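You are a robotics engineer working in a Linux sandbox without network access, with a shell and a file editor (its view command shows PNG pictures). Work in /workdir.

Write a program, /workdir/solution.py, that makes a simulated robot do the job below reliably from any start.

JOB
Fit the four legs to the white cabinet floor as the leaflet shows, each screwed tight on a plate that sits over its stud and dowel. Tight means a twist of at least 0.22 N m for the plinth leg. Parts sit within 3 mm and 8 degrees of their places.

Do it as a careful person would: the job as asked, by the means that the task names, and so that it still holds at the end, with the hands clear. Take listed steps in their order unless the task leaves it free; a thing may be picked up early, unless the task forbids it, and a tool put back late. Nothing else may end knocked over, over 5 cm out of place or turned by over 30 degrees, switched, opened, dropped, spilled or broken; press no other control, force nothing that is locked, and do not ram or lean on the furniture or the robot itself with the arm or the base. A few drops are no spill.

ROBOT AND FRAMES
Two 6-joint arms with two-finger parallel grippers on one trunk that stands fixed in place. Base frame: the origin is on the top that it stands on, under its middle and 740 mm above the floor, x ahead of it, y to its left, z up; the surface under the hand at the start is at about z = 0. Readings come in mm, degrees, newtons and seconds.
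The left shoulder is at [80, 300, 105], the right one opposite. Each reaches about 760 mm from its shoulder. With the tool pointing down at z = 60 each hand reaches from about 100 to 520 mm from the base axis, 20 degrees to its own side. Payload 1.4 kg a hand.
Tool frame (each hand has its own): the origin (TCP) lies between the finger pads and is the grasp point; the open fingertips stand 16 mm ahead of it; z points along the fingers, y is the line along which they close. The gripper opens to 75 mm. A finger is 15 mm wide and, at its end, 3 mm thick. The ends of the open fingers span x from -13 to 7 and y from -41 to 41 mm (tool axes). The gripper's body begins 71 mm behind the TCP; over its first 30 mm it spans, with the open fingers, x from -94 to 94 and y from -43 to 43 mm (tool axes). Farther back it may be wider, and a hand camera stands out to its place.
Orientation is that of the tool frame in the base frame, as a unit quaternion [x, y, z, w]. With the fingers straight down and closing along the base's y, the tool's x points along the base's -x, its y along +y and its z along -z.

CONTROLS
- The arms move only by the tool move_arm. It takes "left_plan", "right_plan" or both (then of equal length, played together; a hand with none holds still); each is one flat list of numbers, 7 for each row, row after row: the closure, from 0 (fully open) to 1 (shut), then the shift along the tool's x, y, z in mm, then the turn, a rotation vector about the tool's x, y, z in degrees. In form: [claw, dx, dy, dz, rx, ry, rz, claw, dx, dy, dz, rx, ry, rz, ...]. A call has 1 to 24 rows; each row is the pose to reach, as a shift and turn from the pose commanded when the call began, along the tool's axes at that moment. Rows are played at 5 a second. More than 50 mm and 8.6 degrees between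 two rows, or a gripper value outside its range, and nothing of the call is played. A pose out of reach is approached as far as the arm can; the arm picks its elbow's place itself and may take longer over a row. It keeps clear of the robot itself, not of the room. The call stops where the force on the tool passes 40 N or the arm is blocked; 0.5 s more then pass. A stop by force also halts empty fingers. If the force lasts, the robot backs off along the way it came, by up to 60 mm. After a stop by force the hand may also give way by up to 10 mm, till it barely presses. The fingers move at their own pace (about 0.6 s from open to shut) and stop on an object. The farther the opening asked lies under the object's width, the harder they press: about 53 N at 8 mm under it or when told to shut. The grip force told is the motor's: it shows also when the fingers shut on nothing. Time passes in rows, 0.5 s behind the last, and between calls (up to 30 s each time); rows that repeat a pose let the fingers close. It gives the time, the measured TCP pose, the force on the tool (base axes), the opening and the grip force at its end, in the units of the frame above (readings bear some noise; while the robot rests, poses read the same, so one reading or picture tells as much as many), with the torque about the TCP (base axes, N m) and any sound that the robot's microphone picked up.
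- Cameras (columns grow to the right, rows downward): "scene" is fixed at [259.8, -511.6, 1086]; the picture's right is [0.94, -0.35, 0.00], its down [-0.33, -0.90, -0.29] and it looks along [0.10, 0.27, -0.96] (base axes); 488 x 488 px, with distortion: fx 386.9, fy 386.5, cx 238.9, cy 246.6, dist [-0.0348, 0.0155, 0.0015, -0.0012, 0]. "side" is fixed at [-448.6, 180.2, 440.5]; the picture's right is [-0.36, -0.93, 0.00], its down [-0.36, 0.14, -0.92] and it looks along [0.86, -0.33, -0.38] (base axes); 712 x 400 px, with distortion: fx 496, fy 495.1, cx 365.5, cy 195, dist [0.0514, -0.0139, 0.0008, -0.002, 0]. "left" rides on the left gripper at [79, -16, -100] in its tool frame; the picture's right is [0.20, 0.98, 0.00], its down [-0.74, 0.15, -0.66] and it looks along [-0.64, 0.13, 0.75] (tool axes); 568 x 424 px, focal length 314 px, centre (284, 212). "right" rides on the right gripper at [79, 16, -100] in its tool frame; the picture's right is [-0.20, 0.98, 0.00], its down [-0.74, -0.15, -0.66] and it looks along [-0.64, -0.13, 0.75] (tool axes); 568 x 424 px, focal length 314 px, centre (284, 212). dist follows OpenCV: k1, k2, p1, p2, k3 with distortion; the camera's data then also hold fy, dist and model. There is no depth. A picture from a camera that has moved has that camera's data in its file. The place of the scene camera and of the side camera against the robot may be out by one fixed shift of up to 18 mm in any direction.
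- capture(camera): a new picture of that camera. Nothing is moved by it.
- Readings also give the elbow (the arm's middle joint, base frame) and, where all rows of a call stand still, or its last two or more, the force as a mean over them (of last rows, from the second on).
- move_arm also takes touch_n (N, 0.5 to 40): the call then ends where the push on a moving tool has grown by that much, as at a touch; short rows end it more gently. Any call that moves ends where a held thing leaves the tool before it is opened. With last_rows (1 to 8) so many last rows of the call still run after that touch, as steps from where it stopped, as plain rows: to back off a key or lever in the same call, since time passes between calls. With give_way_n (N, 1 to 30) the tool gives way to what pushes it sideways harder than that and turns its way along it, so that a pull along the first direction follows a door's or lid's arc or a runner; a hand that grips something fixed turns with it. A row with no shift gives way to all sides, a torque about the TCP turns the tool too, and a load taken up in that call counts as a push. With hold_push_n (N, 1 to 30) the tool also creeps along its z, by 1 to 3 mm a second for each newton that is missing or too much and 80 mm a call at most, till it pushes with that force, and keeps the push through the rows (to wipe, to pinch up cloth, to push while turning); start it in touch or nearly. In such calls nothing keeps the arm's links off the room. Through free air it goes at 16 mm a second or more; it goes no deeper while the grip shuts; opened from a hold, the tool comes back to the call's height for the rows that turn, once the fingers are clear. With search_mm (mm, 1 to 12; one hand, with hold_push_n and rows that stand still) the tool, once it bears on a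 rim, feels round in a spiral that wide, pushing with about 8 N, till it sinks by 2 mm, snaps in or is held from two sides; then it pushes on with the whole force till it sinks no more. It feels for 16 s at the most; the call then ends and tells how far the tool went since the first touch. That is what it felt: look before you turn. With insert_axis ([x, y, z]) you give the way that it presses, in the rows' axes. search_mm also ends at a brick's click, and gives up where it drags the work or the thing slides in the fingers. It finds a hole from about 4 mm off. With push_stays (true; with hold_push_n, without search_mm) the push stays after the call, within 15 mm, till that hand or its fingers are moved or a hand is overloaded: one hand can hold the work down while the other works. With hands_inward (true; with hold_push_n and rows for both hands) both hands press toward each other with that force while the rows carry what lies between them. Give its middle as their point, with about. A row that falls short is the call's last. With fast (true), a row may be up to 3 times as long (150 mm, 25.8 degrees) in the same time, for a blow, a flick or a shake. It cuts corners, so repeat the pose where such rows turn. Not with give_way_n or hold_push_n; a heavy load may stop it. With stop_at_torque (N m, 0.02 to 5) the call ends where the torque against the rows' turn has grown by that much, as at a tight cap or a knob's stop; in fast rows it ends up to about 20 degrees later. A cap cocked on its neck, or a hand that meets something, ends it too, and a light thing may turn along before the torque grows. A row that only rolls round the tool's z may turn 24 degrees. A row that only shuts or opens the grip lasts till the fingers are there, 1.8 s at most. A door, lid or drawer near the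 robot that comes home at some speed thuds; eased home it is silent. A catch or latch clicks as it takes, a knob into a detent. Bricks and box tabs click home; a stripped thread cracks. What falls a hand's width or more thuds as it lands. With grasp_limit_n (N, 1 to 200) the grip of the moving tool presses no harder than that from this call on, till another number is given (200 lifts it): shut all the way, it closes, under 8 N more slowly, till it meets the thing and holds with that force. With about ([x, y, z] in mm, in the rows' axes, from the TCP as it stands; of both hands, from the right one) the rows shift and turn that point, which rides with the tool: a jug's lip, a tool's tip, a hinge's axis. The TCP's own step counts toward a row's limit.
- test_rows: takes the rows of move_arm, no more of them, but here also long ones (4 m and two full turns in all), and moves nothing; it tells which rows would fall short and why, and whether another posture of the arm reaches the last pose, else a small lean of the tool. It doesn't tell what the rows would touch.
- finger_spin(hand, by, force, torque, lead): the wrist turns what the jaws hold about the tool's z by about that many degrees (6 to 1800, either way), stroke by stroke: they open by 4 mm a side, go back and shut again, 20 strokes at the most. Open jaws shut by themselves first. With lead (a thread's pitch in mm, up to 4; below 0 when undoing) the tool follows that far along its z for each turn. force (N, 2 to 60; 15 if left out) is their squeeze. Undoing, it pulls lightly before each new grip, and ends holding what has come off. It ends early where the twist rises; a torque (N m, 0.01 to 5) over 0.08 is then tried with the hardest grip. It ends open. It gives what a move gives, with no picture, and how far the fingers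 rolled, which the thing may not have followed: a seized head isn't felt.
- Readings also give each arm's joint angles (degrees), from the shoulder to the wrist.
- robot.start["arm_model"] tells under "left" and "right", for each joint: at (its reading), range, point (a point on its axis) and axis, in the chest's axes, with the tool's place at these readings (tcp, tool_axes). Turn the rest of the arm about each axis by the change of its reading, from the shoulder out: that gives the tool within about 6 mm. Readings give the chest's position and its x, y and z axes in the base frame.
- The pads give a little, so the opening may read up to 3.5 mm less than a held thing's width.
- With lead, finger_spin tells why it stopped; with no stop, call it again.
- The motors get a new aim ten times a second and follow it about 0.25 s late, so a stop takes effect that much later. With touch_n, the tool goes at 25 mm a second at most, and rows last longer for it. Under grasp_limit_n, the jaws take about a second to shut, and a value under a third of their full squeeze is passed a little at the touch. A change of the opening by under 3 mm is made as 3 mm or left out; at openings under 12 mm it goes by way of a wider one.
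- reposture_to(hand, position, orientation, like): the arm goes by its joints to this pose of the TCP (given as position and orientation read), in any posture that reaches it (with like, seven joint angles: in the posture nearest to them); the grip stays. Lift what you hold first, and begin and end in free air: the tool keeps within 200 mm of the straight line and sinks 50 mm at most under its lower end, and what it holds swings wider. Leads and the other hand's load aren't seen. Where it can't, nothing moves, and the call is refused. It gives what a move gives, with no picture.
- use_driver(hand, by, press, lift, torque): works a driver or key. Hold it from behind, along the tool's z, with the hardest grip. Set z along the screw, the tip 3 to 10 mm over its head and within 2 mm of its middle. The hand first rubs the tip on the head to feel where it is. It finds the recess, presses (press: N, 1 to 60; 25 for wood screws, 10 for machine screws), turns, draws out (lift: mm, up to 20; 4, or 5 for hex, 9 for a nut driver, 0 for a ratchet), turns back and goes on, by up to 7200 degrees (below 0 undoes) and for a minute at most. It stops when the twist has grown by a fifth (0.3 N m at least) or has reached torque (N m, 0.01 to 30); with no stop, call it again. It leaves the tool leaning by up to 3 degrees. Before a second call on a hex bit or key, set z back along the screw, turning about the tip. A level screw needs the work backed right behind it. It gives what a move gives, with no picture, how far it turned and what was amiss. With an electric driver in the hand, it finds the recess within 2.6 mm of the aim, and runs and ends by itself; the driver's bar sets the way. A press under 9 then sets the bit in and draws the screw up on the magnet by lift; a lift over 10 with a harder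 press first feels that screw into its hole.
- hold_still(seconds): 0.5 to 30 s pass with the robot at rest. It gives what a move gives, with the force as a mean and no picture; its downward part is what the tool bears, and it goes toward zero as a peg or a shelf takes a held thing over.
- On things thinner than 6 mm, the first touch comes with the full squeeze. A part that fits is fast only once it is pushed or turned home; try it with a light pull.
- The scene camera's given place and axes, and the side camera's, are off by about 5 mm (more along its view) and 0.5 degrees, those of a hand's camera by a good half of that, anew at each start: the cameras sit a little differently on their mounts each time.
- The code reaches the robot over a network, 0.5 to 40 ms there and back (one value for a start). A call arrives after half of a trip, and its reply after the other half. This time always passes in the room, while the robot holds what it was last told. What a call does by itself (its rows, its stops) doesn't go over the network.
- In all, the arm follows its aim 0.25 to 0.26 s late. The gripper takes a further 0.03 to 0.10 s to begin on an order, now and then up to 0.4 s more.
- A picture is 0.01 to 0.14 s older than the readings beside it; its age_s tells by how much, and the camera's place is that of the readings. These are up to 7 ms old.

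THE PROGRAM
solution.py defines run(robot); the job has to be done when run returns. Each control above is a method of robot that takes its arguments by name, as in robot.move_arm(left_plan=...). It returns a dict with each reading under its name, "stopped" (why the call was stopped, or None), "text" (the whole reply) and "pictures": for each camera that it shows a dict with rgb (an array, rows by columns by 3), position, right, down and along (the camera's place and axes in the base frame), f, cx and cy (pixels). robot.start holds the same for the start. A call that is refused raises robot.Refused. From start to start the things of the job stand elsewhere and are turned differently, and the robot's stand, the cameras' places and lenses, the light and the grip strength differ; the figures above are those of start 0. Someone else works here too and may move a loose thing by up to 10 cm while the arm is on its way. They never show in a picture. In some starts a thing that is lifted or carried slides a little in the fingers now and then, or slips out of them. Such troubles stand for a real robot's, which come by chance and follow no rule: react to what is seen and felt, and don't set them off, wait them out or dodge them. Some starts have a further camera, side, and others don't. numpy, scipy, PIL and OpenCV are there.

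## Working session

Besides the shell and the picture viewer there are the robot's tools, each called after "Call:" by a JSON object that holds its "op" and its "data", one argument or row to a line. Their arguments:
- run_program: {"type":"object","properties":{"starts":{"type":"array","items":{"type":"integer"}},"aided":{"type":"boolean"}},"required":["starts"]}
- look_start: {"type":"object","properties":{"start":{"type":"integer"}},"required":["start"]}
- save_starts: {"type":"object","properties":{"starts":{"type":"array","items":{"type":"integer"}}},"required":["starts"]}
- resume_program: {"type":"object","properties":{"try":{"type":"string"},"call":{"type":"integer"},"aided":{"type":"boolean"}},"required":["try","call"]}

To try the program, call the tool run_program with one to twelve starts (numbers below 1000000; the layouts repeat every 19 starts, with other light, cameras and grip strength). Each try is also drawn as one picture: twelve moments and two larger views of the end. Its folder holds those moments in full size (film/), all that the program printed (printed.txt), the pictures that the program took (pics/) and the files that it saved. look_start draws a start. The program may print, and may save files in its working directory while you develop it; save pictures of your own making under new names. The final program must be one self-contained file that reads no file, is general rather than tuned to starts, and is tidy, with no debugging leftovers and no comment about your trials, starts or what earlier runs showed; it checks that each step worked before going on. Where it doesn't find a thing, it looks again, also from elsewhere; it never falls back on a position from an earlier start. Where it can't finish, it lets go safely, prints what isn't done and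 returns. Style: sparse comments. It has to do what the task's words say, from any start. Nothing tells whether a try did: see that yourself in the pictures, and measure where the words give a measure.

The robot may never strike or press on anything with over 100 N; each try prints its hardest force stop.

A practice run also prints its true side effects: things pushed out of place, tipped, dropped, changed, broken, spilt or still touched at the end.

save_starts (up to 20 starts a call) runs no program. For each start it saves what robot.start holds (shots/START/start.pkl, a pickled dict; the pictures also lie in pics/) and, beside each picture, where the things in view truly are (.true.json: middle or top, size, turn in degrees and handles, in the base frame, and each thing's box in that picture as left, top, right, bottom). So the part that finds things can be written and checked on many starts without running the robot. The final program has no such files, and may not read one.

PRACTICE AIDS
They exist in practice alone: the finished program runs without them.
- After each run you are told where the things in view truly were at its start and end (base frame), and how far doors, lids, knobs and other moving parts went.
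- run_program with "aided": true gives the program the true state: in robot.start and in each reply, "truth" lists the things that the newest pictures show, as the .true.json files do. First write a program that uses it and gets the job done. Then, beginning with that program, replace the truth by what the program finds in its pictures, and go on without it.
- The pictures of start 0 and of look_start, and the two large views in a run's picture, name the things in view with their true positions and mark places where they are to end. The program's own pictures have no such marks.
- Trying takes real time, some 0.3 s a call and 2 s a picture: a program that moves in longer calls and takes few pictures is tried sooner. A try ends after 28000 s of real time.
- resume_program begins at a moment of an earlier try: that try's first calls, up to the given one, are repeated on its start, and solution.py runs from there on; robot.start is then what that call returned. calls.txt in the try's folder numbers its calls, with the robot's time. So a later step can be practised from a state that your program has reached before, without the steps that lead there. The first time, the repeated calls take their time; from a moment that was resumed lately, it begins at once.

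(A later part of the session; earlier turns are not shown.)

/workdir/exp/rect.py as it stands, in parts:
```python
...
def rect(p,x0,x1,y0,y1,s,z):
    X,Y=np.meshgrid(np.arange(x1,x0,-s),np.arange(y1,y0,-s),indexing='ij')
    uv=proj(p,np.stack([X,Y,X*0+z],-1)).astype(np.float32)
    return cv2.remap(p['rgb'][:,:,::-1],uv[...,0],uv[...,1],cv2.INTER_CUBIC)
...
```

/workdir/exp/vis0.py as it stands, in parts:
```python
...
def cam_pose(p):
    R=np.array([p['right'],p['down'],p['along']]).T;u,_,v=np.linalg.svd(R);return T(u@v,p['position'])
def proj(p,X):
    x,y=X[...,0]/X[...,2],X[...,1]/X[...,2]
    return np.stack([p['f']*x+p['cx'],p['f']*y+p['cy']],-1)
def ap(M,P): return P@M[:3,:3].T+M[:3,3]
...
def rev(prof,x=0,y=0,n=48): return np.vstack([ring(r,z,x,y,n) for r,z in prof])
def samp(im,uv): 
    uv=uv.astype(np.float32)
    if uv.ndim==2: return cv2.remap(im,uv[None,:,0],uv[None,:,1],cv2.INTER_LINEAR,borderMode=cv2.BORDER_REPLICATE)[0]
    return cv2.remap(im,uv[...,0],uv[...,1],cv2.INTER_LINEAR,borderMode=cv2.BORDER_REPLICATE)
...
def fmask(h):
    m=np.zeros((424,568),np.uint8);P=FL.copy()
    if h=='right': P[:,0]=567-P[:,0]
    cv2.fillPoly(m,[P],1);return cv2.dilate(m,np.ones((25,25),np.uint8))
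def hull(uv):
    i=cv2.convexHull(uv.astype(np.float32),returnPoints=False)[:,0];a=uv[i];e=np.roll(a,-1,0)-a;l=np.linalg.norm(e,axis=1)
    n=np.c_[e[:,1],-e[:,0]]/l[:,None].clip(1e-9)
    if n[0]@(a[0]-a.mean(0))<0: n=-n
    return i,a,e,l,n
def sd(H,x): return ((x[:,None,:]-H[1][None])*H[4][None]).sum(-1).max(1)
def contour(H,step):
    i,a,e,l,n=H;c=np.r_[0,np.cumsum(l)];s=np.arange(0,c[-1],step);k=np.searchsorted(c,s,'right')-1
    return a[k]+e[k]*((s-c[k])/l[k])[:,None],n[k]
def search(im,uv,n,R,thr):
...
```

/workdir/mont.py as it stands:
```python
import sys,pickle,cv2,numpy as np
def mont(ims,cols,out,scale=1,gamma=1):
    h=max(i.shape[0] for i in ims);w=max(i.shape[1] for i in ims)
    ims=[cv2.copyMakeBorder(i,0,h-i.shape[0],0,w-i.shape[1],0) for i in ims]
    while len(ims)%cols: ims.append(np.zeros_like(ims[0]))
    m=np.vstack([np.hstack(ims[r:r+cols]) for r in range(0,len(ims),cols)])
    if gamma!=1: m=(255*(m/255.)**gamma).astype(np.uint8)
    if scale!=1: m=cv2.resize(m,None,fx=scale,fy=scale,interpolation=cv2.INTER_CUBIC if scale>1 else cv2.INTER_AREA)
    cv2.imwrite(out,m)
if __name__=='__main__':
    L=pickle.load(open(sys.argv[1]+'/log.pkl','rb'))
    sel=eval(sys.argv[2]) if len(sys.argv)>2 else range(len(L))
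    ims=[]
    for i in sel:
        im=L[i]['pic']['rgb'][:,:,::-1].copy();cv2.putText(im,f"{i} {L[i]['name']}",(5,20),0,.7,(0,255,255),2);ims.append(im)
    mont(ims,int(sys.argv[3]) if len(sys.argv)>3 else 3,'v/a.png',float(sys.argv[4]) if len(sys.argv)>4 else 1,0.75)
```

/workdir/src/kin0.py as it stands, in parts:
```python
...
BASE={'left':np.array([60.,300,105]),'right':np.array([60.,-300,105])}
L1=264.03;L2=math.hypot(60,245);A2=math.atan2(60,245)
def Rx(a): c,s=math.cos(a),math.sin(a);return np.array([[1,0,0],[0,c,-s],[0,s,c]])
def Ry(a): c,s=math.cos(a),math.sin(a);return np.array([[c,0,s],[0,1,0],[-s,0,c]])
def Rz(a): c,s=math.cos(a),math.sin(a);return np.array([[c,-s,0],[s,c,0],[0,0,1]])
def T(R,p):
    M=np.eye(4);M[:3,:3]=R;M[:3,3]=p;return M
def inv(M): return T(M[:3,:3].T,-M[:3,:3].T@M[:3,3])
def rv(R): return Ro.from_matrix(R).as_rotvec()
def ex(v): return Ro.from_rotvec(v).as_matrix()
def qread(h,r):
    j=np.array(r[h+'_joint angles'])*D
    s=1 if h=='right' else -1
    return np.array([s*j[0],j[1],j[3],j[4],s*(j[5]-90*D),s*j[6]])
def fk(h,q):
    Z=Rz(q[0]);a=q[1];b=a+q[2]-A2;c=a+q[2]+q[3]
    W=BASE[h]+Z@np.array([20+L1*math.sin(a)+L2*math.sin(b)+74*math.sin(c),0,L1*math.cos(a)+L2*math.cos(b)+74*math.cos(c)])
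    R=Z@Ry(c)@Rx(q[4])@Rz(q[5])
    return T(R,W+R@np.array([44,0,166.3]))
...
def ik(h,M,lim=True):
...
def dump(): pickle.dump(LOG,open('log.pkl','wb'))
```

Call:
{"op": "run_program", "data": {
  "starts": [28,9,47]
}}

```text
start 28: the program ran to its end; ended at 143 s after 95 calls; force stops 0; side effects: none; picture: runs/004_start28/film.png
truly, at the start (base frame, mm): leg plate middle [286.0, 444.0, 9.0], turned 125.0 degrees; leg plate middle [157.0, 206.0, 9.0], turned 47.0 degrees; leg plate middle [127.0, -110.0, 9.0], turned 24.0 degrees; leg plate middle [250.0, -234.0, 9.0], turned -176.0 degrees; plinth leg middle [260.0, 310.0, 20.0], turned -105.0 degrees; plinth leg middle [555.0, 265.0, 20.0], turned 149.0 degrees; plinth leg middle [332.0, -320.0, 20.0], turned -20.0 degrees; plinth leg middle [533.0, -248.0, 20.0], turned -135.0 degrees; leg stand middle [372.0, 338.0, 13.0], turned -97.0 degrees; leg stand middle [379.0, -372.0, 13.0], turned -68.0 degrees; leaflet middle [551.0, -6.0, 133.0], turned -100.0 degrees; brad box middle [670.0, -530.0, 18.0], turned -73.0 degrees; pine offcut middle [670.0, 610.0, 10.0], turned -121.0 degrees
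truly, at the end (base frame, mm): leg plate middle [286.0, 444.0, 9.0], turned 125.0 degrees; leg plate middle [157.0, 206.0, 9.0], turned 47.0 degrees; leg plate middle [127.0, -110.0, 9.0], turned 24.0 degrees; leg plate middle [250.0, -234.0, 9.0], turned -176.0 degrees; plinth leg middle [260.0, 310.0, 20.0], turned -105.0 degrees; plinth leg middle [555.0, 265.0, 20.0], turned 149.0 degrees; plinth leg middle [332.0, -320.0, 20.0], turned -20.0 degrees; plinth leg middle [533.0, -248.0, 20.0], turned -135.0 degrees; leg stand middle [372.0, 338.0, 13.0], turned -97.0 degrees; leg stand middle [379.0, -372.0, 13.0], turned -68.0 degrees; leaflet middle [551.0, -6.0, 133.0], turned -100.0 degrees

start 9: the program ran to its end; ended at 142 s after 95 calls; force stops 0; side effects: none; picture: runs/004_start9/film.png
truly, at the start (base frame, mm): leg plate middle [286.0, 444.0, 9.0], turned 125.0 degrees; leg plate middle [157.0, 206.0, 9.0], turned 47.0 degrees; leg plate middle [127.0, -110.0, 9.0], turned 24.0 degrees; leg plate middle [250.0, -234.0, 9.0], turned -176.0 degrees; plinth leg middle [260.0, 310.0, 20.0], turned -105.0 degrees; plinth leg middle [555.0, 265.0, 20.0], turned 149.0 degrees; plinth leg middle [332.0, -320.0, 20.0], turned -20.0 degrees; plinth leg middle [533.0, -248.0, 20.0], turned -135.0 degrees; leg stand middle [372.0, 338.0, 13.0], turned -97.0 degrees; leg stand middle [379.0, -372.0, 13.0], turned -68.0 degrees; leaflet middle [551.0, -6.0, 133.0], turned -100.0 degrees; brad box middle [670.0, -530.0, 18.0], turned -73.0 degrees; pine offcut middle [670.0, 610.0, 10.0], turned -121.0 degrees
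truly, at the end (base frame, mm): leg plate middle [286.0, 444.0, 9.0], turned 125.0 degrees; leg plate middle [157.0, 206.0, 9.0], turned 47.0 degrees; leg plate middle [127.0, -110.0, 9.0], turned 24.0 degrees; leg plate middle [250.0, -234.0, 9.0], turned -176.0 degrees; plinth leg middle [260.0, 310.0, 20.0], turned -105.0 degrees; plinth leg middle [555.0, 265.0, 20.0], turned 149.0 degrees; plinth leg middle [332.0, -320.0, 20.0], turned -20.0 degrees; plinth leg middle [533.0, -248.0, 20.0], turned -135.0 degrees; leg stand middle [372.0, 338.0, 13.0], turned -97.0 degrees; leg stand middle [379.0, -372.0, 13.0], turned -68.0 degrees; leaflet middle [551.0, -6.0, 133.0], turned -100.0 degrees

start 47: the program ran to its end; ended at 140 s after 95 calls; force stops 0; side effects: none; picture: runs/004_start47/film.png
truly, at the start (base frame, mm): leg plate middle [286.0, 444.0, 9.0], turned 125.0 degrees; leg plate middle [157.0, 206.0, 9.0], turned 47.0 degrees; leg plate middle [127.0, -110.0, 9.0], turned 24.0 degrees; leg plate middle [250.0, -234.0, 9.0], turned -176.0 degrees; plinth leg middle [260.0, 310.0, 20.0], turned -105.0 degrees; plinth leg middle [555.0, 265.0, 20.0], turned 149.0 degrees; plinth leg middle [332.0, -320.0, 20.0], turned -20.0 degrees; plinth leg middle [533.0, -248.0, 20.0], turned -135.0 degrees; leg stand middle [372.0, 338.0, 13.0], turned -97.0 degrees; leg stand middle [379.0, -372.0, 13.0], turned -68.0 degrees; leaflet middle [551.0, -6.0, 133.0], turned -100.0 degrees; brad box middle [670.0, -530.0, 18.0], turned -73.0 degrees; pine offcut middle [670.0, 610.0, 10.0], turned -121.0 degrees
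truly, at the end (base frame, mm): leg plate middle [286.0, 444.0, 9.0], turned 125.0 degrees; leg plate middle [157.0, 206.0, 9.0], turned 47.0 degrees; leg plate middle [127.0, -110.0, 9.0], turned 24.0 degrees; leg plate middle [250.0, -234.0, 9.0], turned -176.0 degrees; plinth leg middle [260.0, 310.0, 20.0], turned -105.0 degrees; plinth leg middle [555.0, 265.0, 20.0], turned 149.0 degrees; plinth leg middle [332.0, -320.0, 20.0], turned -20.0 degrees; plinth leg middle [533.0, -248.0, 20.0], turned -135.0 degrees; leg stand middle [372.0, 338.0, 13.0], turned -97.0 degrees; leg stand middle [379.0, -372.0, 13.0], turned -68.0 degrees; leaflet middle [551.0, -6.0, 133.0], turned -100.0 degrees
```

```bash
ls /workdir/runs
```

```text
003_start28
004_start28
004_start47
004_start9
```

```bash
cd /workdir; cat > exp/ba1.py <<'E'
from vis0 import *
from scipy.optimize import least_squares
G0=dict(hx=110,hy=165,sx=72,sy=113,dy=146,sh=28,sr=5,sc=1,dh=10,dr=4,dc=1,sx2=-72)
def parts(g):
    P=[np.array([[a*g['hx'],b*g['hy'],0.] for a,b in ((1,1),(1,-1),(-1,-1),(-1,1))])]
    for x in (g['sx'],g['sx2']):
        for b in (1,-1):
            P.append(rev([(g['sr'],0),(g['sr'],g['sh']-g['sc']),(g['sr']-g['sc'],g['sh'])],x,b*g['sy'],24))
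            P.append(rev([(g['dr'],0),(g['dr'],g['dh']-g['dc']),(g['dr']-g['dc'],g['dh'])],x,b*g['dy'],24))
    return P
def clipz(X):
    if len(X)==4:
        t=np.linspace(0,1,12,endpoint=False)[:,None];X=np.vstack([X[i]+(X[(i+1)%4]-X[i])*t for i in range(4)]);X=X[X[:,2]>40]
    return X
def corr(e,M,g,R):
    p=e['pic'];B=p['rgb'][:,:,2].astype(np.float32);m=fmask(e['cam']);out=[]
    for k,P in enumerate(parts(g)):
        X=clipz(ap(M,P))
        if X[:,2].min()<39 or len(X)<4: continue
        H=hull(proj(p,X));uv,n=contour(H,6 if k==0 else 2)
        ok=(uv>4).all(1)&(uv<[563,419]).all(1);uv,n=uv[ok],n[ok]
        if len(uv)==0: continue
        ok=samp(m,uv)==0
        if k==0:
            d=np.c_[(uv-[p['cx'],p['cy']])/p['f'],np.ones(len(uv))];I=inv(M);d=d@I[:3,:3].T;x=I[:3,3]-d*(I[2,3]/d[:,2])[:,None]
            ok&=~((np.abs(x[:,0])<52)&(np.abs(x[:,1])>150))
        uv,n=uv[ok],n[ok]
        if len(uv)==0: continue
        x,ok=search(-B if k==0 else B,uv,n,R if k==0 else min(R,6),8)
        if ok.sum(): out.append((k,x[ok]))
    return out
def res(e,M,g,C,P=None):
    P=P or parts(g);return np.concatenate([sd(hull(proj(e['pic'],clipz(ap(M,P[k])))),x)*(1 if k%2==0 else .3) for k,x in C])
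def coarse(e,M,rng):
    p=e['pic'];im=p['rgb'].astype(np.float32);w=cv2.GaussianBlur(np.clip((im[...,2]/(im[...,0]+5)-.65)/.2,0,1)*np.clip((im[...,2]-40)/30,0,1),(0,0),3);m=fmask(e['cam'])
    t=np.linspace(-1,1,30);rect=lambda a,b:np.r_[np.c_[a*t,b+0*t,0*t],np.c_[a*t,-b+0*t,0*t],np.c_[a+0*t,b*t,0*t],np.c_[-a+0*t,b*t,0*t]]
    P=np.r_[rect(104,159),rect(120,175)];sg=np.r_[np.ones(120),-np.ones(120)]
    mu=np.zeros(6);S=np.diag([8,8,8,3,3,3.])**2
    for it in range(6):
        x=rng.multivariate_normal(mu,S,600);X=np.einsum('nij,kj->nki',ex(x[:,3:]*D),ap(M,P))+x[:,None,:3]
        uv=proj(p,X);ok=(X[...,2]>40)&(uv>0).all(-1)&(uv<[567,423]).all(-1)&(samp(m,uv)==0)
        ok=ok[:,:120]&ok[:,120:];v=samp(w,uv)
        s=((v[:,:120]-v[:,120:])*ok).sum(1)/(ok.sum(1)+3)-.004*((x/[8,8,8,3,3,3])**2).sum(1)
        b=x[np.argsort(-s)[:40]];mu=b.mean(0);S=np.cov(b.T)*1.5
    return T(ex(mu[3:]*D),mu[:3])@M
def fitpose(e,M,g,Rs=(10,6,3,2)):
    P=parts(g)
    for R in Rs:
        C=corr(e,M,g,R)
        s=least_squares(lambda x:np.r_[res(e,T(ex(x[3:]*D),x[:3])@M,g,C,P),x*.05],np.zeros(6),loss='cauchy',f_scale=R/6,max_nfev=15,diff_step=None)
        M=T(ex(s.x[3:]*D),s.x[:3])@M
    return M,C
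def draw(e,M,g,C):
    im=e['pic']['rgb'][:,:,::-1].copy()
    for P in parts(g):
        X=clipz(ap(M,P))
        if len(X)>3 and X[:,2].min()>39: cv2.polylines(im,[(hull(proj(e['pic'],X))[1]*16).astype(np.int32)],True,(0,0,255),1,cv2.LINE_AA,4)
    return im
if __name__=='__main__':
    rng=np.random.default_rng(0);E=[];g=dict(G0)
    for run in ('004_start28','004_start9','004_start47'):
        for e in pickle.load(open(f'runs/{run}/log.pkl','rb')):
            e['run']=run;M=inv(cam_pose(e['pic']))@T(np.eye(3),[300,30,18])
            e['M'],e['C']=fitpose(e,coarse(e,M,rng),g);r=res(e,e['M'],g,e['C']);e['q']=np.median(np.abs(r));E.append(e)
    print(np.array([e['q'] for e in E]))
    mont([draw(e,e['M'],g,e['C']) for e in E[::11]],4,'v/a.png',.85)
    pickle.dump(E,open('exp/E.pkl','wb'))
E
time python3 exp/ba1.py
```

```text
[0.1  0.08 0.1  0.06 0.11 0.15 0.13 0.06 0.13 0.1  0.1  0.04 0.11 0.07 0.13 0.07 0.12 0.12 0.14 0.12 0.04 0.12 0.13 0.05 0.19 0.09 0.1  0.12 0.13 0.14 0.12 0.08 0.08
 0.12 0.07 0.1  0.15 0.1  0.1  0.06 0.04 0.06 0.11 0.11 0.14 0.13 0.12 0.07 0.13 0.13 0.24 0.05 0.14 0.08 0.1  0.04 0.12 0.07 0.12 0.08 0.1  0.14 0.09 0.11 0.06 0.15
 0.11 0.07 0.19 0.1  0.06 0.11 0.14 0.15 0.13 0.09 0.06 0.13 0.06 0.11 0.14 0.09 0.09 0.06 0.05 0.08 0.09 0.12 0.12 0.1  0.09 0.07 0.13 0.12 0.18 0.07 0.14 0.04 0.12
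 0.04 0.1  0.09 0.1  0.09 0.12 0.18 0.12 0.14 0.08 0.12 0.11 0.05 0.11 0.1  0.14 0.09 0.15 0.11 0.07 0.07 0.09 0.12 0.06 0.11 0.2  0.08 0.14 0.06 0.04 0.08 0.08 0.11]
real	0m25.900s
user	0m25.464s
sys	0m1.322s
```

View /workdir/v/a.png

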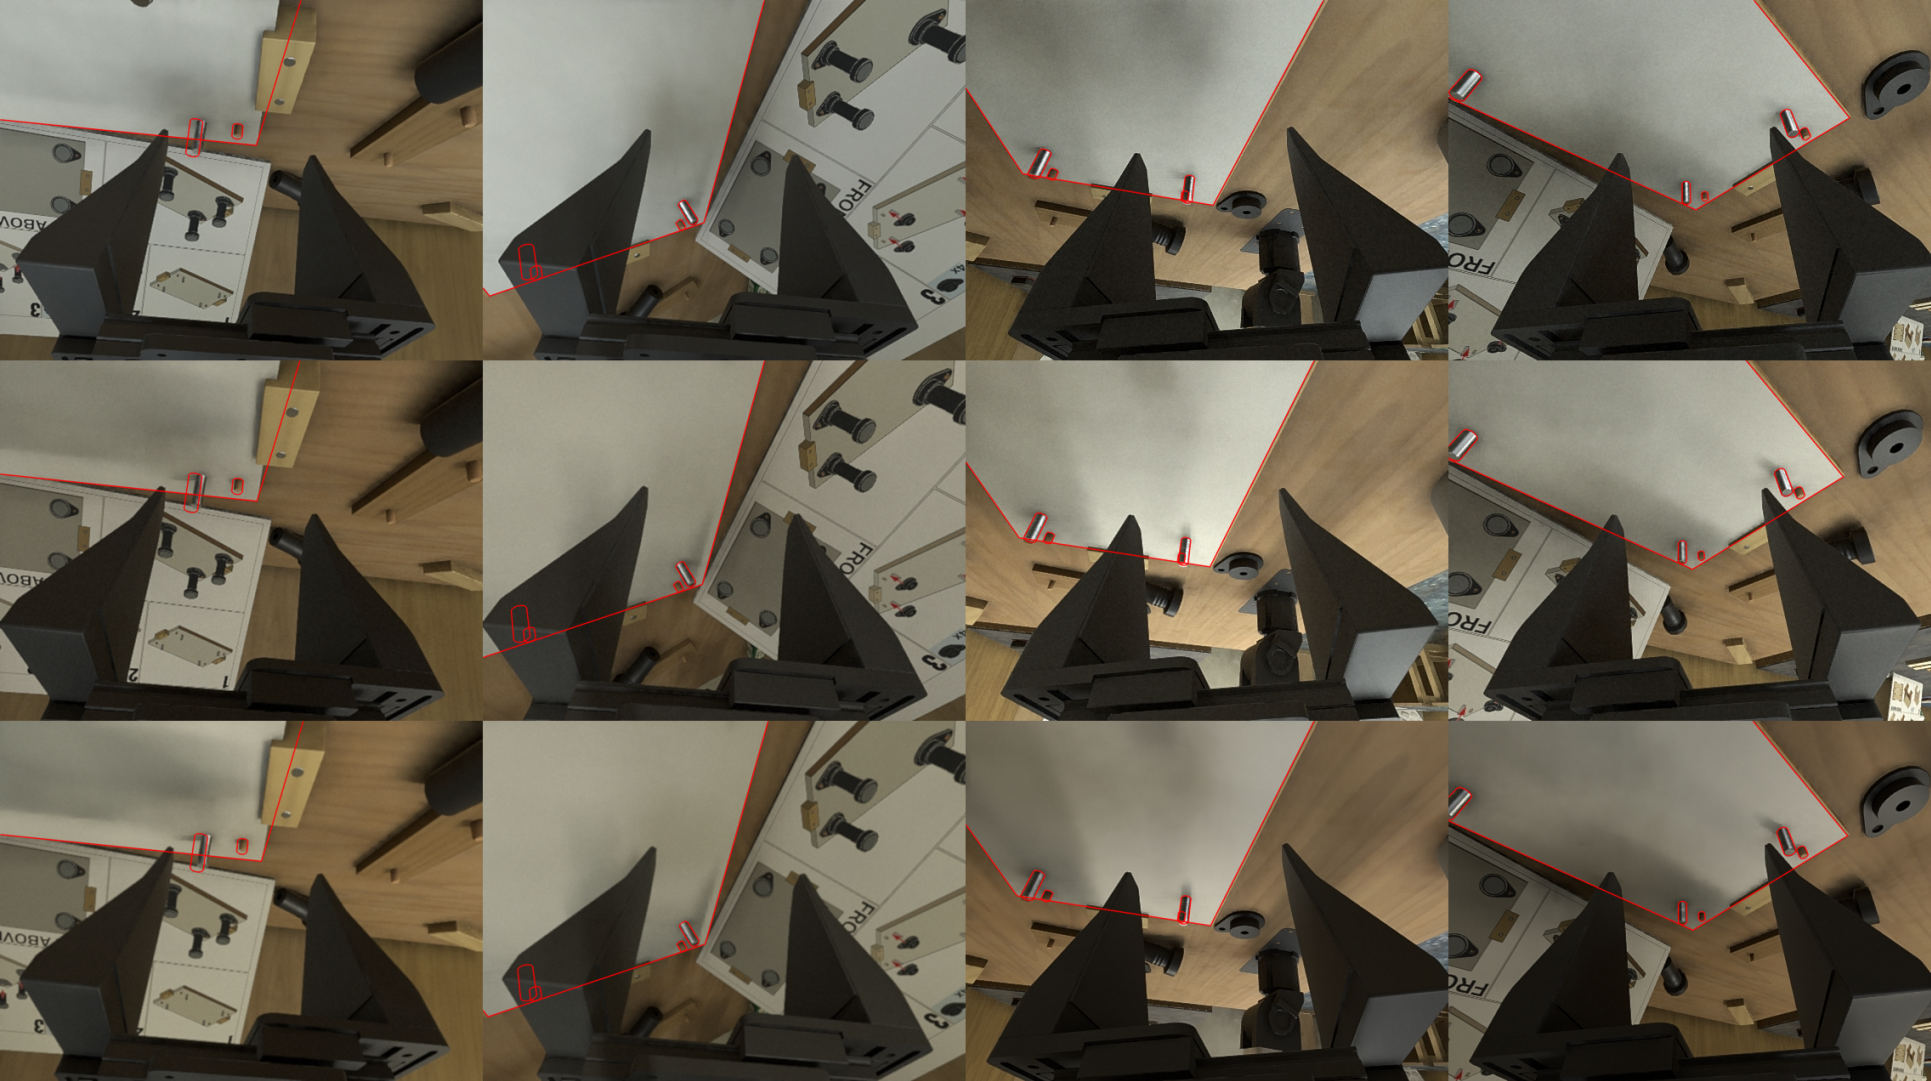

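```bash
cd /workdir; cat > exp/ba2.py <<'E'
from ba1 import *
E=pickle.load(open('exp/E.pkl','rb'));g=dict(G0)
names=['hx','sx','sx2','sy','dy','sh','sr','dh','dr','sc','dc']
def jac(e,g,ng=True):
    M=e['M'];P=parts(g);r=res(e,M,g,e['C'],P);J=[]
    for k in range(6):
        x=np.zeros(6);x[k]=.01;J.append((res(e,T(ex(x[3:]*D),x[:3])@M,g,e['C'],P)-r)/.01)
    if ng:
      for n in names:
        h=dict(g);h[n]+=.01;J.append((res(e,M,h,e['C'])-r)/.01)
    w=1/np.sqrt(1+(r/.4)**2);return np.array(J).T*w[:,None],r*w
for it in range(6):
    S=np.eye(len(names))*.01;b=np.zeros(len(names));keep=[]
    for e in E:
        e['C']=corr(e,e['M'],g,2.5);J,r=jac(e,g);A=J[:,:6].T@J[:,:6]+np.eye(6)*1e-3;B=J[:,:6].T@J[:,6:];Ai=np.linalg.inv(A)
        e['H']=A;keep.append((Ai,B,J[:,:6].T@r));S+=J[:,6:].T@J[:,6:]-B.T@Ai@B;b+=J[:,6:].T@r-B.T@Ai@(J[:,:6].T@r)
    d=-np.linalg.solve(S,b)*1.5
    for n,v in zip(names,d): g[n]+=v
    for e,(Ai,B,c) in zip(E,keep):
        x=-Ai@(c+B@d);e['M']=T(ex(x[3:]*D),x[:3])@e['M']
    print({k:round(float(v),2) for k,v in g.items()})
pickle.dump(E,open('exp/E2.pkl','wb'))
for e in E[:22]:
    C=T(np.eye(3),[300,30,18])@inv(e['M']);C0=cam_pose(e['pic']);sg=np.sqrt(np.diag(np.linalg.inv(e['H'])))*.5
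    print(C[:3,3]-C0[:3,3],rv(C[:3,:3]@C0[:3,:3].T)/D,sg[:3].max().round(2),sg[3:].max().round(2))
E
time python3 exp/ba2.py
```

```text
{'hx': 109.93, 'hy': 165.0, 'sx': 72.09, 'sy': 112.3, 'dy': 146.06, 'sh': 29.65, 'sr': 4.96, 'sc': 1.68, 'dh': 9.54, 'dr': 3.86, 'dc': 0.99, 'sx2': -72.08}
{'hx': 109.91, 'hy': 165.0, 'sx': 72.05, 'sy': 112.24, 'dy': 146.07, 'sh': 30.11, 'sr': 4.94, 'sc': 1.89, 'dh': 9.5, 'dr': 3.87, 'dc': 0.96, 'sx2': -72.06}
{'hx': 109.9, 'hy': 165.0, 'sx': 72.05, 'sy': 112.23, 'dy': 146.07, 'sh': 30.11, 'sr': 4.94, 'sc': 1.85, 'dh': 9.48, 'dr': 3.87, 'dc': 0.95, 'sx2': -72.06}
{'hx': 109.9, 'hy': 165.0, 'sx': 72.05, 'sy': 112.22, 'dy': 146.07, 'sh': 30.14, 'sr': 4.94, 'sc': 1.87, 'dh': 9.53, 'dr': 3.87, 'dc': 1.01, 'sx2': -72.06}
{'hx': 109.89, 'hy': 165.0, 'sx': 72.04, 'sy': 112.22, 'dy': 146.07, 'sh': 30.12, 'sr': 4.94, 'sc': 1.85, 'dh': 9.59, 'dr': 3.87, 'dc': 1.08, 'sx2': -72.06}
{'hx': 109.89, 'hy': 165.0, 'sx': 72.04, 'sy': 112.21, 'dy': 146.07, 'sh': 30.25, 'sr': 4.94, 'sc': 2.0, 'dh': 9.59, 'dr': 3.87, 'dc': 1.08, 'sx2': -72.06}
[  9.29  -7.   -24.24] [ 2.74 -2.07  2.86] 2.08 0.51
[-6.46  3.79 -1.04] [ 1.97 -0.01  0.  ] 0.57 0.11
[-2.63  3.8  -1.  ] [ 2.36 -0.34  0.07] 1.12 0.21
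[-3.95  2.35  1.43] [ 2.27 -0.21 -0.21] 1.63 0.25
[-4.73  4.27  0.97] [ 2.08 -0.74  0.02] 0.49 0.08
[-6.25  2.69 -3.88] [ 2.59 -0.15 -0.08] 0.54 0.1
[-6.29  5.3  -1.99] [2.07 0.07 0.09] 0.28 0.06
[-4.11  2.81 -0.45] [ 2.17 -0.99 -0.04] 0.73 0.15
[-4.13  2.32  0.25] [ 1.78  0.46 -0.15] 0.52 0.09
[-6.44  2.3  -4.85] [2.07 0.47 0.07] 0.59 0.13
[-7.77  1.59 -4.03] [ 1.5   0.84 -0.13] 0.41 0.09
[-4.31  5.51  0.26] [ 2.06 -0.25 -0.03] 1.91 0.35
[-2.54  3.76 -0.21] [ 2.34 -0.68 -0.05] 0.79 0.15
[-3.09  0.13  1.69] [ 1.63 -0.29 -0.37] 0.39 0.08
[-5.91  2.44 -0.71] [ 1.89  0.35 -0.42] 0.25 0.04
[-3.89  5.45  0.25] [2.01 0.16 0.1 ] 1.07 0.17
[-6.59  3.85 -0.14] [ 2.   -0.06 -0.21] 0.47 0.13
[-6.66  4.93 -0.89] [ 1.78 -0.03  0.14] 0.36 0.06
[-3.47  0.77  0.19] [ 2.32 -1.04 -0.1 ] 0.71 0.16
[-7.38  3.74 -6.15] [ 2.22  0.2  -0.2 ] 0.48 0.09
[-2.5   5.11 -1.11] [ 1.96 -0.86  0.11] 2.77 0.53
[-4.45 -0.66 -2.23] [ 0.91  1.53 -0.24] 0.93 0.19
real	0m10.838s
user	0m10.585s
sys	0m0.452s
```

```bash
cd /workdir; cat > exp/kc.py <<'E'
from vis0 import *
from scipy.optimize import least_squares
E=pickle.load(open('exp/E2.pkl','rb'))
def chain(h,q):
    Z=Rz(q[0]);a=q[1];b=a+q[2]-A2;c=a+q[2]+q[3]
    S=BASE[h]+Z@[20,0,0];El=S+Z@[L1*math.sin(a),0,L1*math.cos(a)];J4=El+Z@[L2*math.sin(b),0,L2*math.cos(b)];W=J4+Z@[74*math.sin(c),0,74*math.cos(c)]
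    R=Z@Ry(c)@Rx(q[4])@Rz(q[5])
    return np.array([BASE[h],S,El,J4,W,W]),np.array([[0,0,1],Z[:,1],Z[:,1],Z[:,1],(Z@Ry(c))[:,0],R[:,2]]),R
def grav(h,q):
    P,A,R=chain(h,q)
    ms=[(1,1.4,(P[1]+P[2])/2),(2,.9,(P[2]+P[3])/2),(3,.45,P[3]*.25+P[4]*.75),(4,.35,P[4]+R[:,2]*5),(5,.65,P[4]+R@[3,0,75])]
    return np.array([sum(np.cross(c-P[j],[0,0,-9.81e-3*m])@A[j] for k,m,c in ms if k>=j) for j in range(6)])
if __name__=='__main__':
  for run in ('004_start28','004_start9','004_start47'):
    for h in ('left','right'):
        Es=[e for e in E if e['run']==run and e['cam']==h]
        Ms=np.array([inv(fk(h,qread(h,e['r'])))@cam_pose(e['pic']) for e in Es]);C0=T(Ro.from_matrix(Ms[:,:3,:3]).mean().as_matrix(),Ms[:,:3,3].mean(0))
        if run=='004_start28': print(h,np.array2string(C0,precision=4),Ms[:,:3,3].std(0))
        for e in Es:
            e['qr']=ik(h,cam_pose(e['pic'])@inv(C0),False);e['g']=grav(h,e['qr']);e['lag']=(ik(h,e['cmd'],False)-e['qr'])/D
            e['W']=np.linalg.cholesky(np.linalg.inv(np.linalg.inv(e['H'])*.25+np.diag([.3,.3,.3,.1,.1,.1])**2)).T
        for mode in (0,1,2):
            def f(x,raw=False):
                out=[];B=T(Rz(x[2]*D),[300+x[0],30+x[1],18+x[3]])
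                for e in Es:
                    q=e['qr']+D*(x[4:10]+(mode>0)*x[16:22]*e['g']+(mode>1)*x[22:28]*np.tanh(e['lag']/.1))
                    Mp=inv(fk(h,q)@T(np.eye(3),x[10:13])@C0@T(ex(x[13:16]*D),[0,0,0]))@B
                    d=e['M']@inv(Mp);r=np.r_[d[:3,3],rv(d[:3,:3])/D];out.append(r if raw else e['W']@r)
                if raw: return np.array(out)
                return np.r_[np.concatenate(out),x/np.r_[[.5,.5,.05,1],[3]*6,[3]*3,[.4]*3,[2]*6,[1]*6]]
            s=least_squares(f,np.zeros(28),loss='soft_l1');r=f(s.x,True);x=s.x
            print(run,h,mode,'cost %.0f'%s.cost,'off',x[4:10],'mnt',x[10:16],*(['cmp',x[17:22]] if mode else []),*(['bl',x[22:]] if mode>1 else []),'res',np.median(np.abs(r),0))
  print(np.array([e['g'] for e in Es]).mean(0),np.array([e['g'] for e in Es]).std(0));print(np.array([e['lag'] for e in Es]))
E
time python3 exp/kc.py
```

```text
left [[   0.2023   -0.7386   -0.6431   78.4626]
 [   0.9793    0.1525    0.133   -15.9692]
 [  -0.0001   -0.6567    0.7541 -100.8841]
 [   0.        0.        0.        1.    ]] [0.77 0.71 0.27]
004_start28 left 0 cost 149 off [-0.18  0.14  0.75  0.73 -1.13  0.22] mnt [ 1.51 -0.17 -3.12 -0.04  0.11  0.1 ] res [0.81 0.59 0.64 0.26 0.21 0.14]
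004_start28 left 1 cost 138 off [-0.24 -0.51  0.15  0.55 -1.13  0.19] mnt [ 1.3  -0.02 -2.84 -0.01  0.14  0.11] cmp [ 0.07  0.19  0.19 -0.33  0.32] res [0.64 0.78 0.51 0.24 0.19 0.1 ]
004_start28 left 2 cost 132 off [-0.25 -0.53  1.04  0.37 -1.14  0.19] mnt [ 1.32 -0.01 -3.17  0.01  0.13  0.11] cmp [0.06 0.05 0.34 0.32 0.3 ] bl [ 0.    0.02 -0.04  0.03  0.12  0.04] res [0.53 0.65 0.47 0.2  0.2  0.08]
right [[  -0.2039   -0.7384   -0.6427   78.8478]
 [   0.979    -0.1537   -0.1341   16.5188]
 [   0.0002   -0.6566    0.7543 -100.0402]
 [   0.        0.        0.        1.    ]] [0.24 0.31 0.21]
004_start28 right 0 cost 285 off [ 1.25  0.45 -1.09 -1.3   3.52 -1.52] mnt [-1.41 -1.45  1.28 -0.02 -0.17 -0.12] res [1.14 0.57 0.42 0.09 0.22 0.09]
004_start28 right 1 cost 282 off [ 1.13  0.66 -1.72 -1.18  3.5  -1.56] mnt [-1.42 -1.33  2.44 -0.01 -0.18 -0.13] cmp [-0.01  0.05  0.27  0.2   0.65] res [1.14 0.57 0.52 0.08 0.2  0.08]
004_start28 right 2 cost 276 off [ 1.2   0.57 -1.91 -1.22  3.51 -1.5 ] mnt [-1.26 -1.31  2.47 -0.03 -0.17 -0.12] cmp [-0.    0.09  0.29  0.07  0.03] bl [-0.05 -0.04 -0.03  0.01 -0.07 -0.12] res [1.05 0.67 0.48 0.1  0.17 0.08]
004_start9 left 0 cost 264 off [-0.06  0.2   0.74  0.78 -1.    0.1 ] mnt [-1.46  1.24  0.58 -0.1   0.02 -0.03] res [0.86 0.86 0.86 0.26 0.23 0.14]
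004_start9 left 1 cost 251 off [-0.15 -0.42  0.04  0.63 -0.99  0.02] mnt [-1.82  1.38  0.6  -0.1   0.04 -0.01] cmp [ 0.07  0.2   0.16 -0.86  0.02] res [1.13 1.03 0.82 0.24 0.19 0.15]
004_start9 left 2 cost 242 off [-0.12 -0.26  0.36  0.77 -1.01  0.04] mnt [-1.79  1.36  0.1  -0.06  0.03 -0.03] cmp [ 0.05  0.09  0.11 -0.32 -0.7 ] bl [-0.07 -0.01  0.21  0.25  0.09 -0.04] res [1.23 0.96 0.84 0.26 0.16 0.14]
004_start9 right 0 cost 180 off [ 1.34  0.24 -0.6  -1.54  3.45 -1.2 ] mnt [-0.97  1.03 -0.63  0.05  0.11  0.01] res [0.78 0.5  0.43 0.1  0.15 0.12]
004_start9 right 1 cost 178 off [ 1.32  0.17 -1.69 -1.41  3.46 -1.2 ] mnt [-0.97  1.02  0.24  0.05  0.12  0.02] cmp [0.01 0.18 0.05 0.37 0.81] res [0.78 0.5  0.49 0.08 0.12 0.11]
004_start9 right 2 cost 170 off [ 1.31  0.19 -2.08 -1.42  3.45 -1.2 ] mnt [-0.96  0.97  0.08  0.03  0.11  0.01] cmp [ 0.03  0.25 -0.06  0.3  -0.38] bl [-0.07 -0.08 -0.02 -0.01 -0.01 -0.11] res [0.83 0.55 0.49 0.09 0.1  0.05]
004_start47 left 0 cost 275 off [-0.1   0.24  0.92  0.44 -1.11  0.33] mnt [-1.19 -1.26 -1.18  0.05 -0.37 -0.18] res [1.58 1.47 1.24 0.31 0.22 0.12]
004_start47 left 1 cost 268 off [-0.21 -0.29 -0.26  0.51 -1.1   0.24] mnt [-1.48 -1.21 -1.55  0.02 -0.34 -0.17] cmp [ 0.06  0.27 -0.06 -0.93  0.48] res [1.64 1.3  1.08 0.26 0.24 0.13]
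004_start47 left 2 cost 242 off [-0.2   0.1   0.61  0.53 -1.1   0.27] mnt [-1.55 -1.2  -2.2   0.02 -0.25 -0.12] cmp [-0.01  0.09 -0.02 -0.48  0.25] bl [-0.04  0.2  -0.01  0.1   0.07 -0.07] res [1.43 1.34 0.88 0.23 0.26 0.11]
004_start47 right 0 cost 236 off [ 1.39 -0.15  0.09 -2.06  3.53 -1.05] mnt [-4.9  -0.47  3.05 -0.14  0.05  0.02] res [0.54 0.28 0.45 0.09 0.12 0.14]
004_start47 right 1 cost 230 off [ 1.43 -0.52  0.23 -1.97  3.58 -1.02] mnt [-4.85 -0.58  3.94 -0.16  0.08  0.06] cmp [ 0.03 -0.03  0.33  0.62  1.57] res [0.65 0.41 0.33 0.13 0.1  0.13]
004_start47 right 2 cost 228 off [ 1.43 -0.44  0.08 -1.98  3.57 -1.01] mnt [-4.79 -0.51  3.91 -0.18  0.07  0.04] cmp [ 0.03 -0.01  0.33  0.66  0.65] bl [-0.04 -0.   -0.01  0.    0.01 -0.07] res [0.67 0.42 0.33 0.12 0.08 0.08]
[0.   5.55 5.12 0.44 0.01 0.  ] [0.   1.72 0.25 0.25 0.11 0.01]
[[ 0.19 -0.04 -0.22  0.08  0.04  0.03]
 [ 0.07  0.13  0.19 -0.33  0.11 -0.11]
 [-0.26  0.09  0.05 -0.22 -0.26 -0.26]
 [-0.18 -0.28  0.67 -0.71  0.04 -0.35]
 [-0.01  0.35 -0.41 -0.19  0.04 -0.12]
 [-0.22 -0.26  0.03  0.25 -0.37 -0.56]
 [-0.36  0.19 -0.02 -0.4   0.02 -0.13]
 [-0.19 -0.18 -0.12 -0.03 -0.25 -0.18]
 [ 0.06  0.19 -0.33  0.15  0.22  0.25]
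 [ 0.25 -0.33  0.59 -0.8   0.62  0.24]
 [-0.04  0.11 -0.01 -0.23 -0.31  0.12]
 [-0.    0.15 -0.17  0.3   0.11 -0.03]
 [-0.57 -0.36  0.42 -0.38  0.02 -0.62]
 [ 0.07  0.37 -0.32  0.06 -0.15 -0.3 ]
 [-0.28  0.16 -0.21 -0.07 -0.37  0.23]
 [ 0.08  0.05 -0.04 -0.27 -0.11  0.4 ]
 [ 0.1  -0.17  0.58 -0.64  0.41  0.38]
 [ 0.33  0.22 -0.09 -0.07  0.06 -0.04]
 [ 0.04 -0.21  0.11 -0.36  0.58  0.34]
 [-0.    0.14 -0.21 -0.03  0.38 -0.23]
 [-0.03  0.09  0.19 -0.24 -0.01  0.21]
 [-0.06  0.14 -0.27  0.24  0.22 -0.36]]
real	0m14.081s
user	0m14.180s
sys	0m0.096s
```

```bash
cd /workdir; cat > exp/kc2.py <<'E'
from kc import *
CAM={'left':T(np.array([[.2023,-.7386,-.6431],[.9793,.1525,.133],[0,-.6567,.7541]]),[79,-16.3,-100.1]),'right':T(np.array([[-.2023,-.7386,-.6431],[.9793,-.1525,-.133],[0,-.6567,.7541]]),[79,16.3,-100.1])}
for C in CAM.values(): u,_,v=np.linalg.svd(C[:3,:3]);C[:3,:3]=u@v
for run,h in (('004_start28','left'),('004_start47','left'),('004_start47','right')):
        Es=[e for e in E if e['run']==run and e['cam']==h];C0=CAM[h]
        for e in Es:
            e['qr']=ik(h,cam_pose(e['pic'])@inv(C0),False);e['g']=grav(h,e['qr']);e['lag']=(ik(h,e['cmd'],False)-e['qr'])/D
            e['S']=np.linalg.inv(e['H'])*.25
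            e['W']=np.linalg.cholesky(np.linalg.inv(e['S']+np.diag([.3,.3,.3,.1,.1,.1])**2)).T
        def f(x,raw=False):
                out=[];B=T(Rz(x[2]*D),[300+x[0],30+x[1],18+x[3]])
                for e in Es:
                    q=e['qr']+D*(x[4:10]+x[16:22]*e['g'])
                    Mp=inv(fk(h,q)@T(np.eye(3),x[10:13])@C0@T(ex(x[13:16]*D),[0,0,0]))@B
                    d=e['M']@inv(Mp);r=np.r_[d[:3,3],rv(d[:3,:3])/D]
                    if raw:
                        qt=ik(h,B@inv(e['M'])@inv(T(np.eye(3),x[10:13])@C0@T(ex(x[13:16]*D),[0,0,0])),False)
                        print('%5.1f'%np.linalg.norm(e['W']@r),'%.1f'%np.sqrt(np.diag(e['S'])[:3].max()),(qt-q)/D,np.round(e['qr']/D),'%.2f'%(np.abs(e['qr']-qread(h,e['r'])).max()/D),e['pic']['age_s'])
                    out.append(e['W']@r)
                return np.r_[np.concatenate(out),x/np.r_[[.5,.5,.05,1],[3]*6,[3]*3,[.4]*3,[.3]*6]]
        s=least_squares(f,np.zeros(22),loss='cauchy',f_scale=2);print(run,h,s.x);f(s.x,True)
E
time python3 exp/kc2.py
```

```text
004_start28 left [ 1.47  0.77 -0.05  0.82 -0.23 -0.52 -0.15  0.57 -1.16  0.19  1.19 -0.01 -2.79 -0.02  0.13  0.11 -0.    0.07  0.25  0.13 -0.05  0.01]
 14.8 2.1 [-0.51  4.14  1.65 -7.33 -3.45 -1.45] [-32. -24. 133.  40. -11. -20.] 0.42 0.038
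  3.1 0.6 [ 0.05 -0.17  0.17 -0.11 -0.08 -0.23] [-46.   2. 105.  71. -18. -29.] 0.44 0.03
  3.2 1.1 [-0.11  0.46 -0.5   0.38 -0.33  0.05] [-59.   4.  99.  55.   3.  87.] 0.40 0.027
  3.2 1.6 [-0.28  0.12 -0.07  0.21 -0.18 -0.25] [-56.  20.  69.  82.  -0.  51.] 0.58 0.043
  3.4 0.5 [-0.19  0.07  0.24 -0.05 -0.31 -0.22] [-64. -17. 117.  65. -23.  43.] 0.37 0.025
  5.2 0.5 [-0.28 -0.11  0.03  0.1  -0.6  -0.12] [-48.  18.  81.  65.  20. -35.] 0.54 0.044
  2.6 0.3 [ 0.03 -0.11  0.11 -0.1  -0.21  0.05] [-40. -11. 114.  58.  10.  -8.] 0.47 0.036
  5.1 0.7 [-0.1  -0.11  0.6  -0.47 -0.46 -0.57] [-65.  29.  73.  83.  -9.  11.] 0.56 0.029
  5.2 0.5 [-0.16  0.34 -0.55  0.27  0.05  0.06] [-37.  -9. 106.  61.   2.  86.] 0.42 0.046
  2.3 0.6 [ 0.01  0.06 -0.13  0.13 -0.05 -0.26] [-43.   8. 102.  63. -14. -80.] 0.39 0.043
  4.8 0.4 [ 0.08 -0.09 -0.12 -0.02  0.26  0.2 ] [-24. -16. 124.  51.   5. -66.] 0.41 0.026
  2.9 1.9 [ 0.25 -0.06  0.15 -0.38  0.09  0.4 ] [-57.   9. 102.  47. -25.  37.] 0.35 0.022
  5.4 0.8 [ 0.04  0.51 -0.27  0.22 -0.25  0.3 ] [-68. -14. 127.  42. -12.  91.] 0.25 0.049
  5.1 0.4 [-0.31  0.08 -0.07 -0.23 -0.09 -0.41] [-49.   8.  93.  83.  -4.  86.] 0.39 0.032
  3.2 0.3 [-0.02 -0.13 -0.11  0.   -0.16 -0.01] [-31.  15. 102.  64.  24. -28.] 0.52 0.028
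  4.3 1.1 [ 0.17 -0.35  0.35 -0.12 -0.08  0.03] [-42.  27.  59.  81.  16.  32.] 0.83 0.046
  2.4 0.5 [-0.1  -0.19  0.22 -0.24 -0.2  -0.16] [-42.   4. 108.  64.  -6.  -8.] 0.43 0.039
  2.2 0.4 [-0.19 -0.18  0.1  -0.14 -0.15 -0.13] [-40. -26. 121.  63.  -0.  20.] 0.39 0.032
  6.7 0.7 [-0.2   0.52 -0.08  0.29 -0.32 -0.41] [-78.   8.  94.  72. -19.  82.] 0.28 0.05
  3.6 0.5 [-0.16  0.07 -0.08  0.1  -0.11  0.16] [-49. -13. 123.  50. -10. -78.] 0.27 0.023
  6.4 2.8 [-0.02 -0.03  0.51 -0.31 -0.32 -0.29] [-70.   6. 104.  61.  -4.  92.] 0.27 0.029
 10.5 0.9 [ 0.1   0.38 -0.77  0.52  0.51  0.11] [ -7.  -5. 114.  56.  30. -81.] 0.42 0.037
004_start47 left [ 1.91  0.44 -0.04  0.13 -0.23 -0.27 -0.48  0.51 -1.17  0.23 -1.53 -1.53 -1.49  0.08 -0.34 -0.17 -0.    0.06  0.29  0.1  -0.27  0.01]
 20.2 1.9 [-0.71  3.86  2.98 -9.22 -4.03 -1.36] [-32. -24. 132.  41. -11. -20.] 0.40 0.038
 20.1 1.5 [ 2.36  0.95 -3.95  3.74  2.85  2.95] [-46.   2. 104.  71. -19. -29.] 0.29 0.054
  3.3 1.1 [-0.16  0.31 -0.21  0.17 -0.38 -0.06] [-59.   3.  99.  55.   4.  87.] 0.40 0.028
  2.3 1.6 [-0.4   0.06  0.06 -0.01 -0.31 -0.43] [-56.  20.  69.  83.  -0.  51.] 0.51 0.043
  3.0 0.5 [-0.27  0.02  0.29 -0.18 -0.36 -0.3 ] [-63. -18. 118.  65. -23.  43.] 0.31 0.035
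  7.3 0.6 [-0.56 -0.1  -0.03  0.13 -0.97 -0.41] [-48.  19.  80.  65.  20. -35.] 0.45 0.046
 15.2 0.5 [ 0.82 -0.24 -0.45  1.13  0.29  0.83] [-40. -10. 114.  57.  10.  -8.] 0.36 0.028
  4.7 0.8 [-0.11 -0.01  0.41 -0.38 -0.48 -0.56] [-65.  28.  73.  83.  -9.  11.] 0.45 0.042
  4.9 0.5 [-0.14  0.09 -0.3   0.04  0.18 -0.11] [-37.  -8. 106.  61.   2.  86.] 0.32 0.056
 22.2 1.2 [ 1.46  0.58  0.28 -0.86 -0.08  0.92] [-42.   8. 102.  63. -14. -81.] 0.25 0.039
  4.8 0.4 [-0.07 -0.07 -0.24  0.09  0.01 -0.02] [-24. -16. 124.  51.   6. -66.] 0.22 0.045
  2.7 2.6 [ 0.43 -0.56  0.72 -0.83  0.41  0.73] [-56.  10. 102.  47. -25.  36.] 0.39 0.053
  5.8 0.8 [ 0.12  0.44 -0.18  0.11 -0.14  0.41] [-68. -14. 128.  42. -11.  91.] 0.31 0.032
  6.7 0.4 [-0.47 -0.18  0.36 -0.58 -0.14 -0.6 ] [-49.   8.  93.  83.  -5.  86.] 0.45 0.048
 16.3 0.5 [ 0.65 -0.64  0.05  0.8  -0.08  0.81] [-30.  15. 102.  64.  25. -29.] 0.40 0.055
  3.4 1.2 [ 0.02 -0.43  0.51 -0.27 -0.24 -0.21] [-41.  27.  59.  82.  16.  32.] 0.87 0.034
 13.1 1.3 [ 0.4  -0.88  1.04 -0.4  -0.66 -0.21] [-42.   5. 108.  63.  -6.  -7.] 0.40 0.048
  3.8 0.4 [-0.47 -0.31  0.33 -0.37 -0.36 -0.35] [-40. -26. 121.  63.  -1.  20.] 0.35 0.03
  9.0 0.7 [-0.29  0.62 -0.02  0.16 -0.26 -0.56] [-77.   8.  94.  72. -20.  82.] 0.29 0.04
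  3.3 0.4 [-0.23  0.11 -0.09  0.12 -0.21 -0.01] [-49. -13. 123.  50. -10. -78.] 0.26 0.029
  6.3 3.3 [-0.23  0.1  -0.03  0.45 -0.9  -0.16] [-70.   6. 104.  61.  -4.  91.] 0.29 0.051
  9.0 1.0 [ 0.09  0.34 -0.74  0.56  0.36  0.06] [ -7.  -6. 114.  55.  30. -82.] 0.31 0.027
004_start47 right [ 3.5   0.2   1.52 -0.28  2.44 -0.72  0.62 -1.98  3.57 -1.08 -4.82 -0.55  3.09 -0.19  0.09  0.06  0.    0.05 -0.07  0.28  0.58  0.04]
  2.9 0.6 [ 0.19  0.06 -0.08  0.13  0.22  0.19] [ 59.  10. 100.  57. -12. -52.] 0.08 0.035
  2.0 2.3 [ 0.04  0.45 -0.78  0.69 -0.04 -0.08] [ 71.  15.  82.  68.   8. -93.] 0.10 0.049
  1.8 0.4 [-0.14 -0.01  0.   -0.03 -0.17 -0.02] [ 42.   7. 101.  73. -24. -97.] 0.07 0.03
  1.8 1.1 [-0.09  0.37 -0.54  0.46 -0.08 -0.06] [  61.  -13.  120.   43.   -7. -102.] 0.10 0.045
 16.0 1.0 [-0.5  -1.77  2.02 -0.7  -0.78 -0.69] [ 64.  20.  94.  36.  17. -28.] 0.10 0.023
  1.4 1.0 [ 0.03  0.04  0.02 -0.02  0.15  0.08] [ 66.  -9. 120.  41.  -0. -85.] 0.11 0.037
  3.6 0.5 [ 0.1  -0.01 -0.09  0.1  -0.06 -0.16] [ 45.  -8. 124.  40.  14.  91.] 0.15 0.026
  1.9 0.2 [-0.01  0.05 -0.15  0.07 -0.09  0.11] [ 29. -13. 119.  55. -23. -79.] 0.08 0.032
  3.5 0.4 [-0.23 -0.25  0.26 -0.25 -0.07 -0.09] [49. 13. 86. 74. -5. 12.] 0.11 0.043
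 13.1 2.3 [-0.52 -0.1   1.3  -1.97 -0.5  -1.11] [55.  8. 99. 42.  7. 20.] 0.06 0.026
  1.1 2.5 [-0.14 -0.3   0.03  0.38 -0.18 -0.13] [ 45.  24.  69.  64. -20.  19.] 0.11 0.041
  1.9 0.6 [-0.11 -0.08  0.19 -0.1  -0.02 -0.09] [59. 24. 71. 75. -1.  8.] 0.11 0.023
  2.6 0.4 [ 0.21 -0.12  0.09 -0.04  0.03 -0.02] [ 56. -19. 126.  43.   5. -35.] 0.11 0.037
  1.5 0.4 [-0.02 -0.04  0.09 -0.1  -0.03  0.12] [ 65.  -3. 110.  59.   2. -93.] 0.13 0.05
  2.5 0.3 [ 0.14 -0.09  0.1  -0.1   0.19  0.01] [50.  8. 96. 63. -8. 31.] 0.09 0.025
 48.6 2.4 [  4.11 -10.11  20.54 -21.5    3.59   3.85] [ 42.  17.  87.  79. -19.  85.] 0.09 0.037
 25.7 1.6 [-1.56  2.14 -0.8  -0.65 -0.91 -1.15] [ 39. -23. 132.  40.  16. 106.] 0.15 0.041
  3.4 1.4 [-0.24 -0.03  0.01 -0.06 -0.12  0.05] [ 57.  -1. 105.  61. -12. -86.] 0.10 0.028
  0.8 1.7 [ 0.13 -0.25  0.35 -0.24  0.15 -0.04] [ 51. -14. 122.  38.  -3. -41.] 0.11 0.042
  2.0 1.3 [ 0.09 -0.43  0.84 -0.58  0.13  0.11] [ 79.   9.  88.  69.  23. -82.] 0.13 0.054
  1.5 0.6 [ 0.04 -0.04  0.06 -0.06  0.1  -0.08] [ 44.  14.  88.  60. -11.  -2.] 0.07 0.03
  1.7 0.6 [-0.05  0.04  0.05 -0.08  0.03  0.07] [ 60.   4.  99.  72.  21. -47.] 0.11 0.042
real	0m2.720s
user	0m2.840s
sys	0m0.068s
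```

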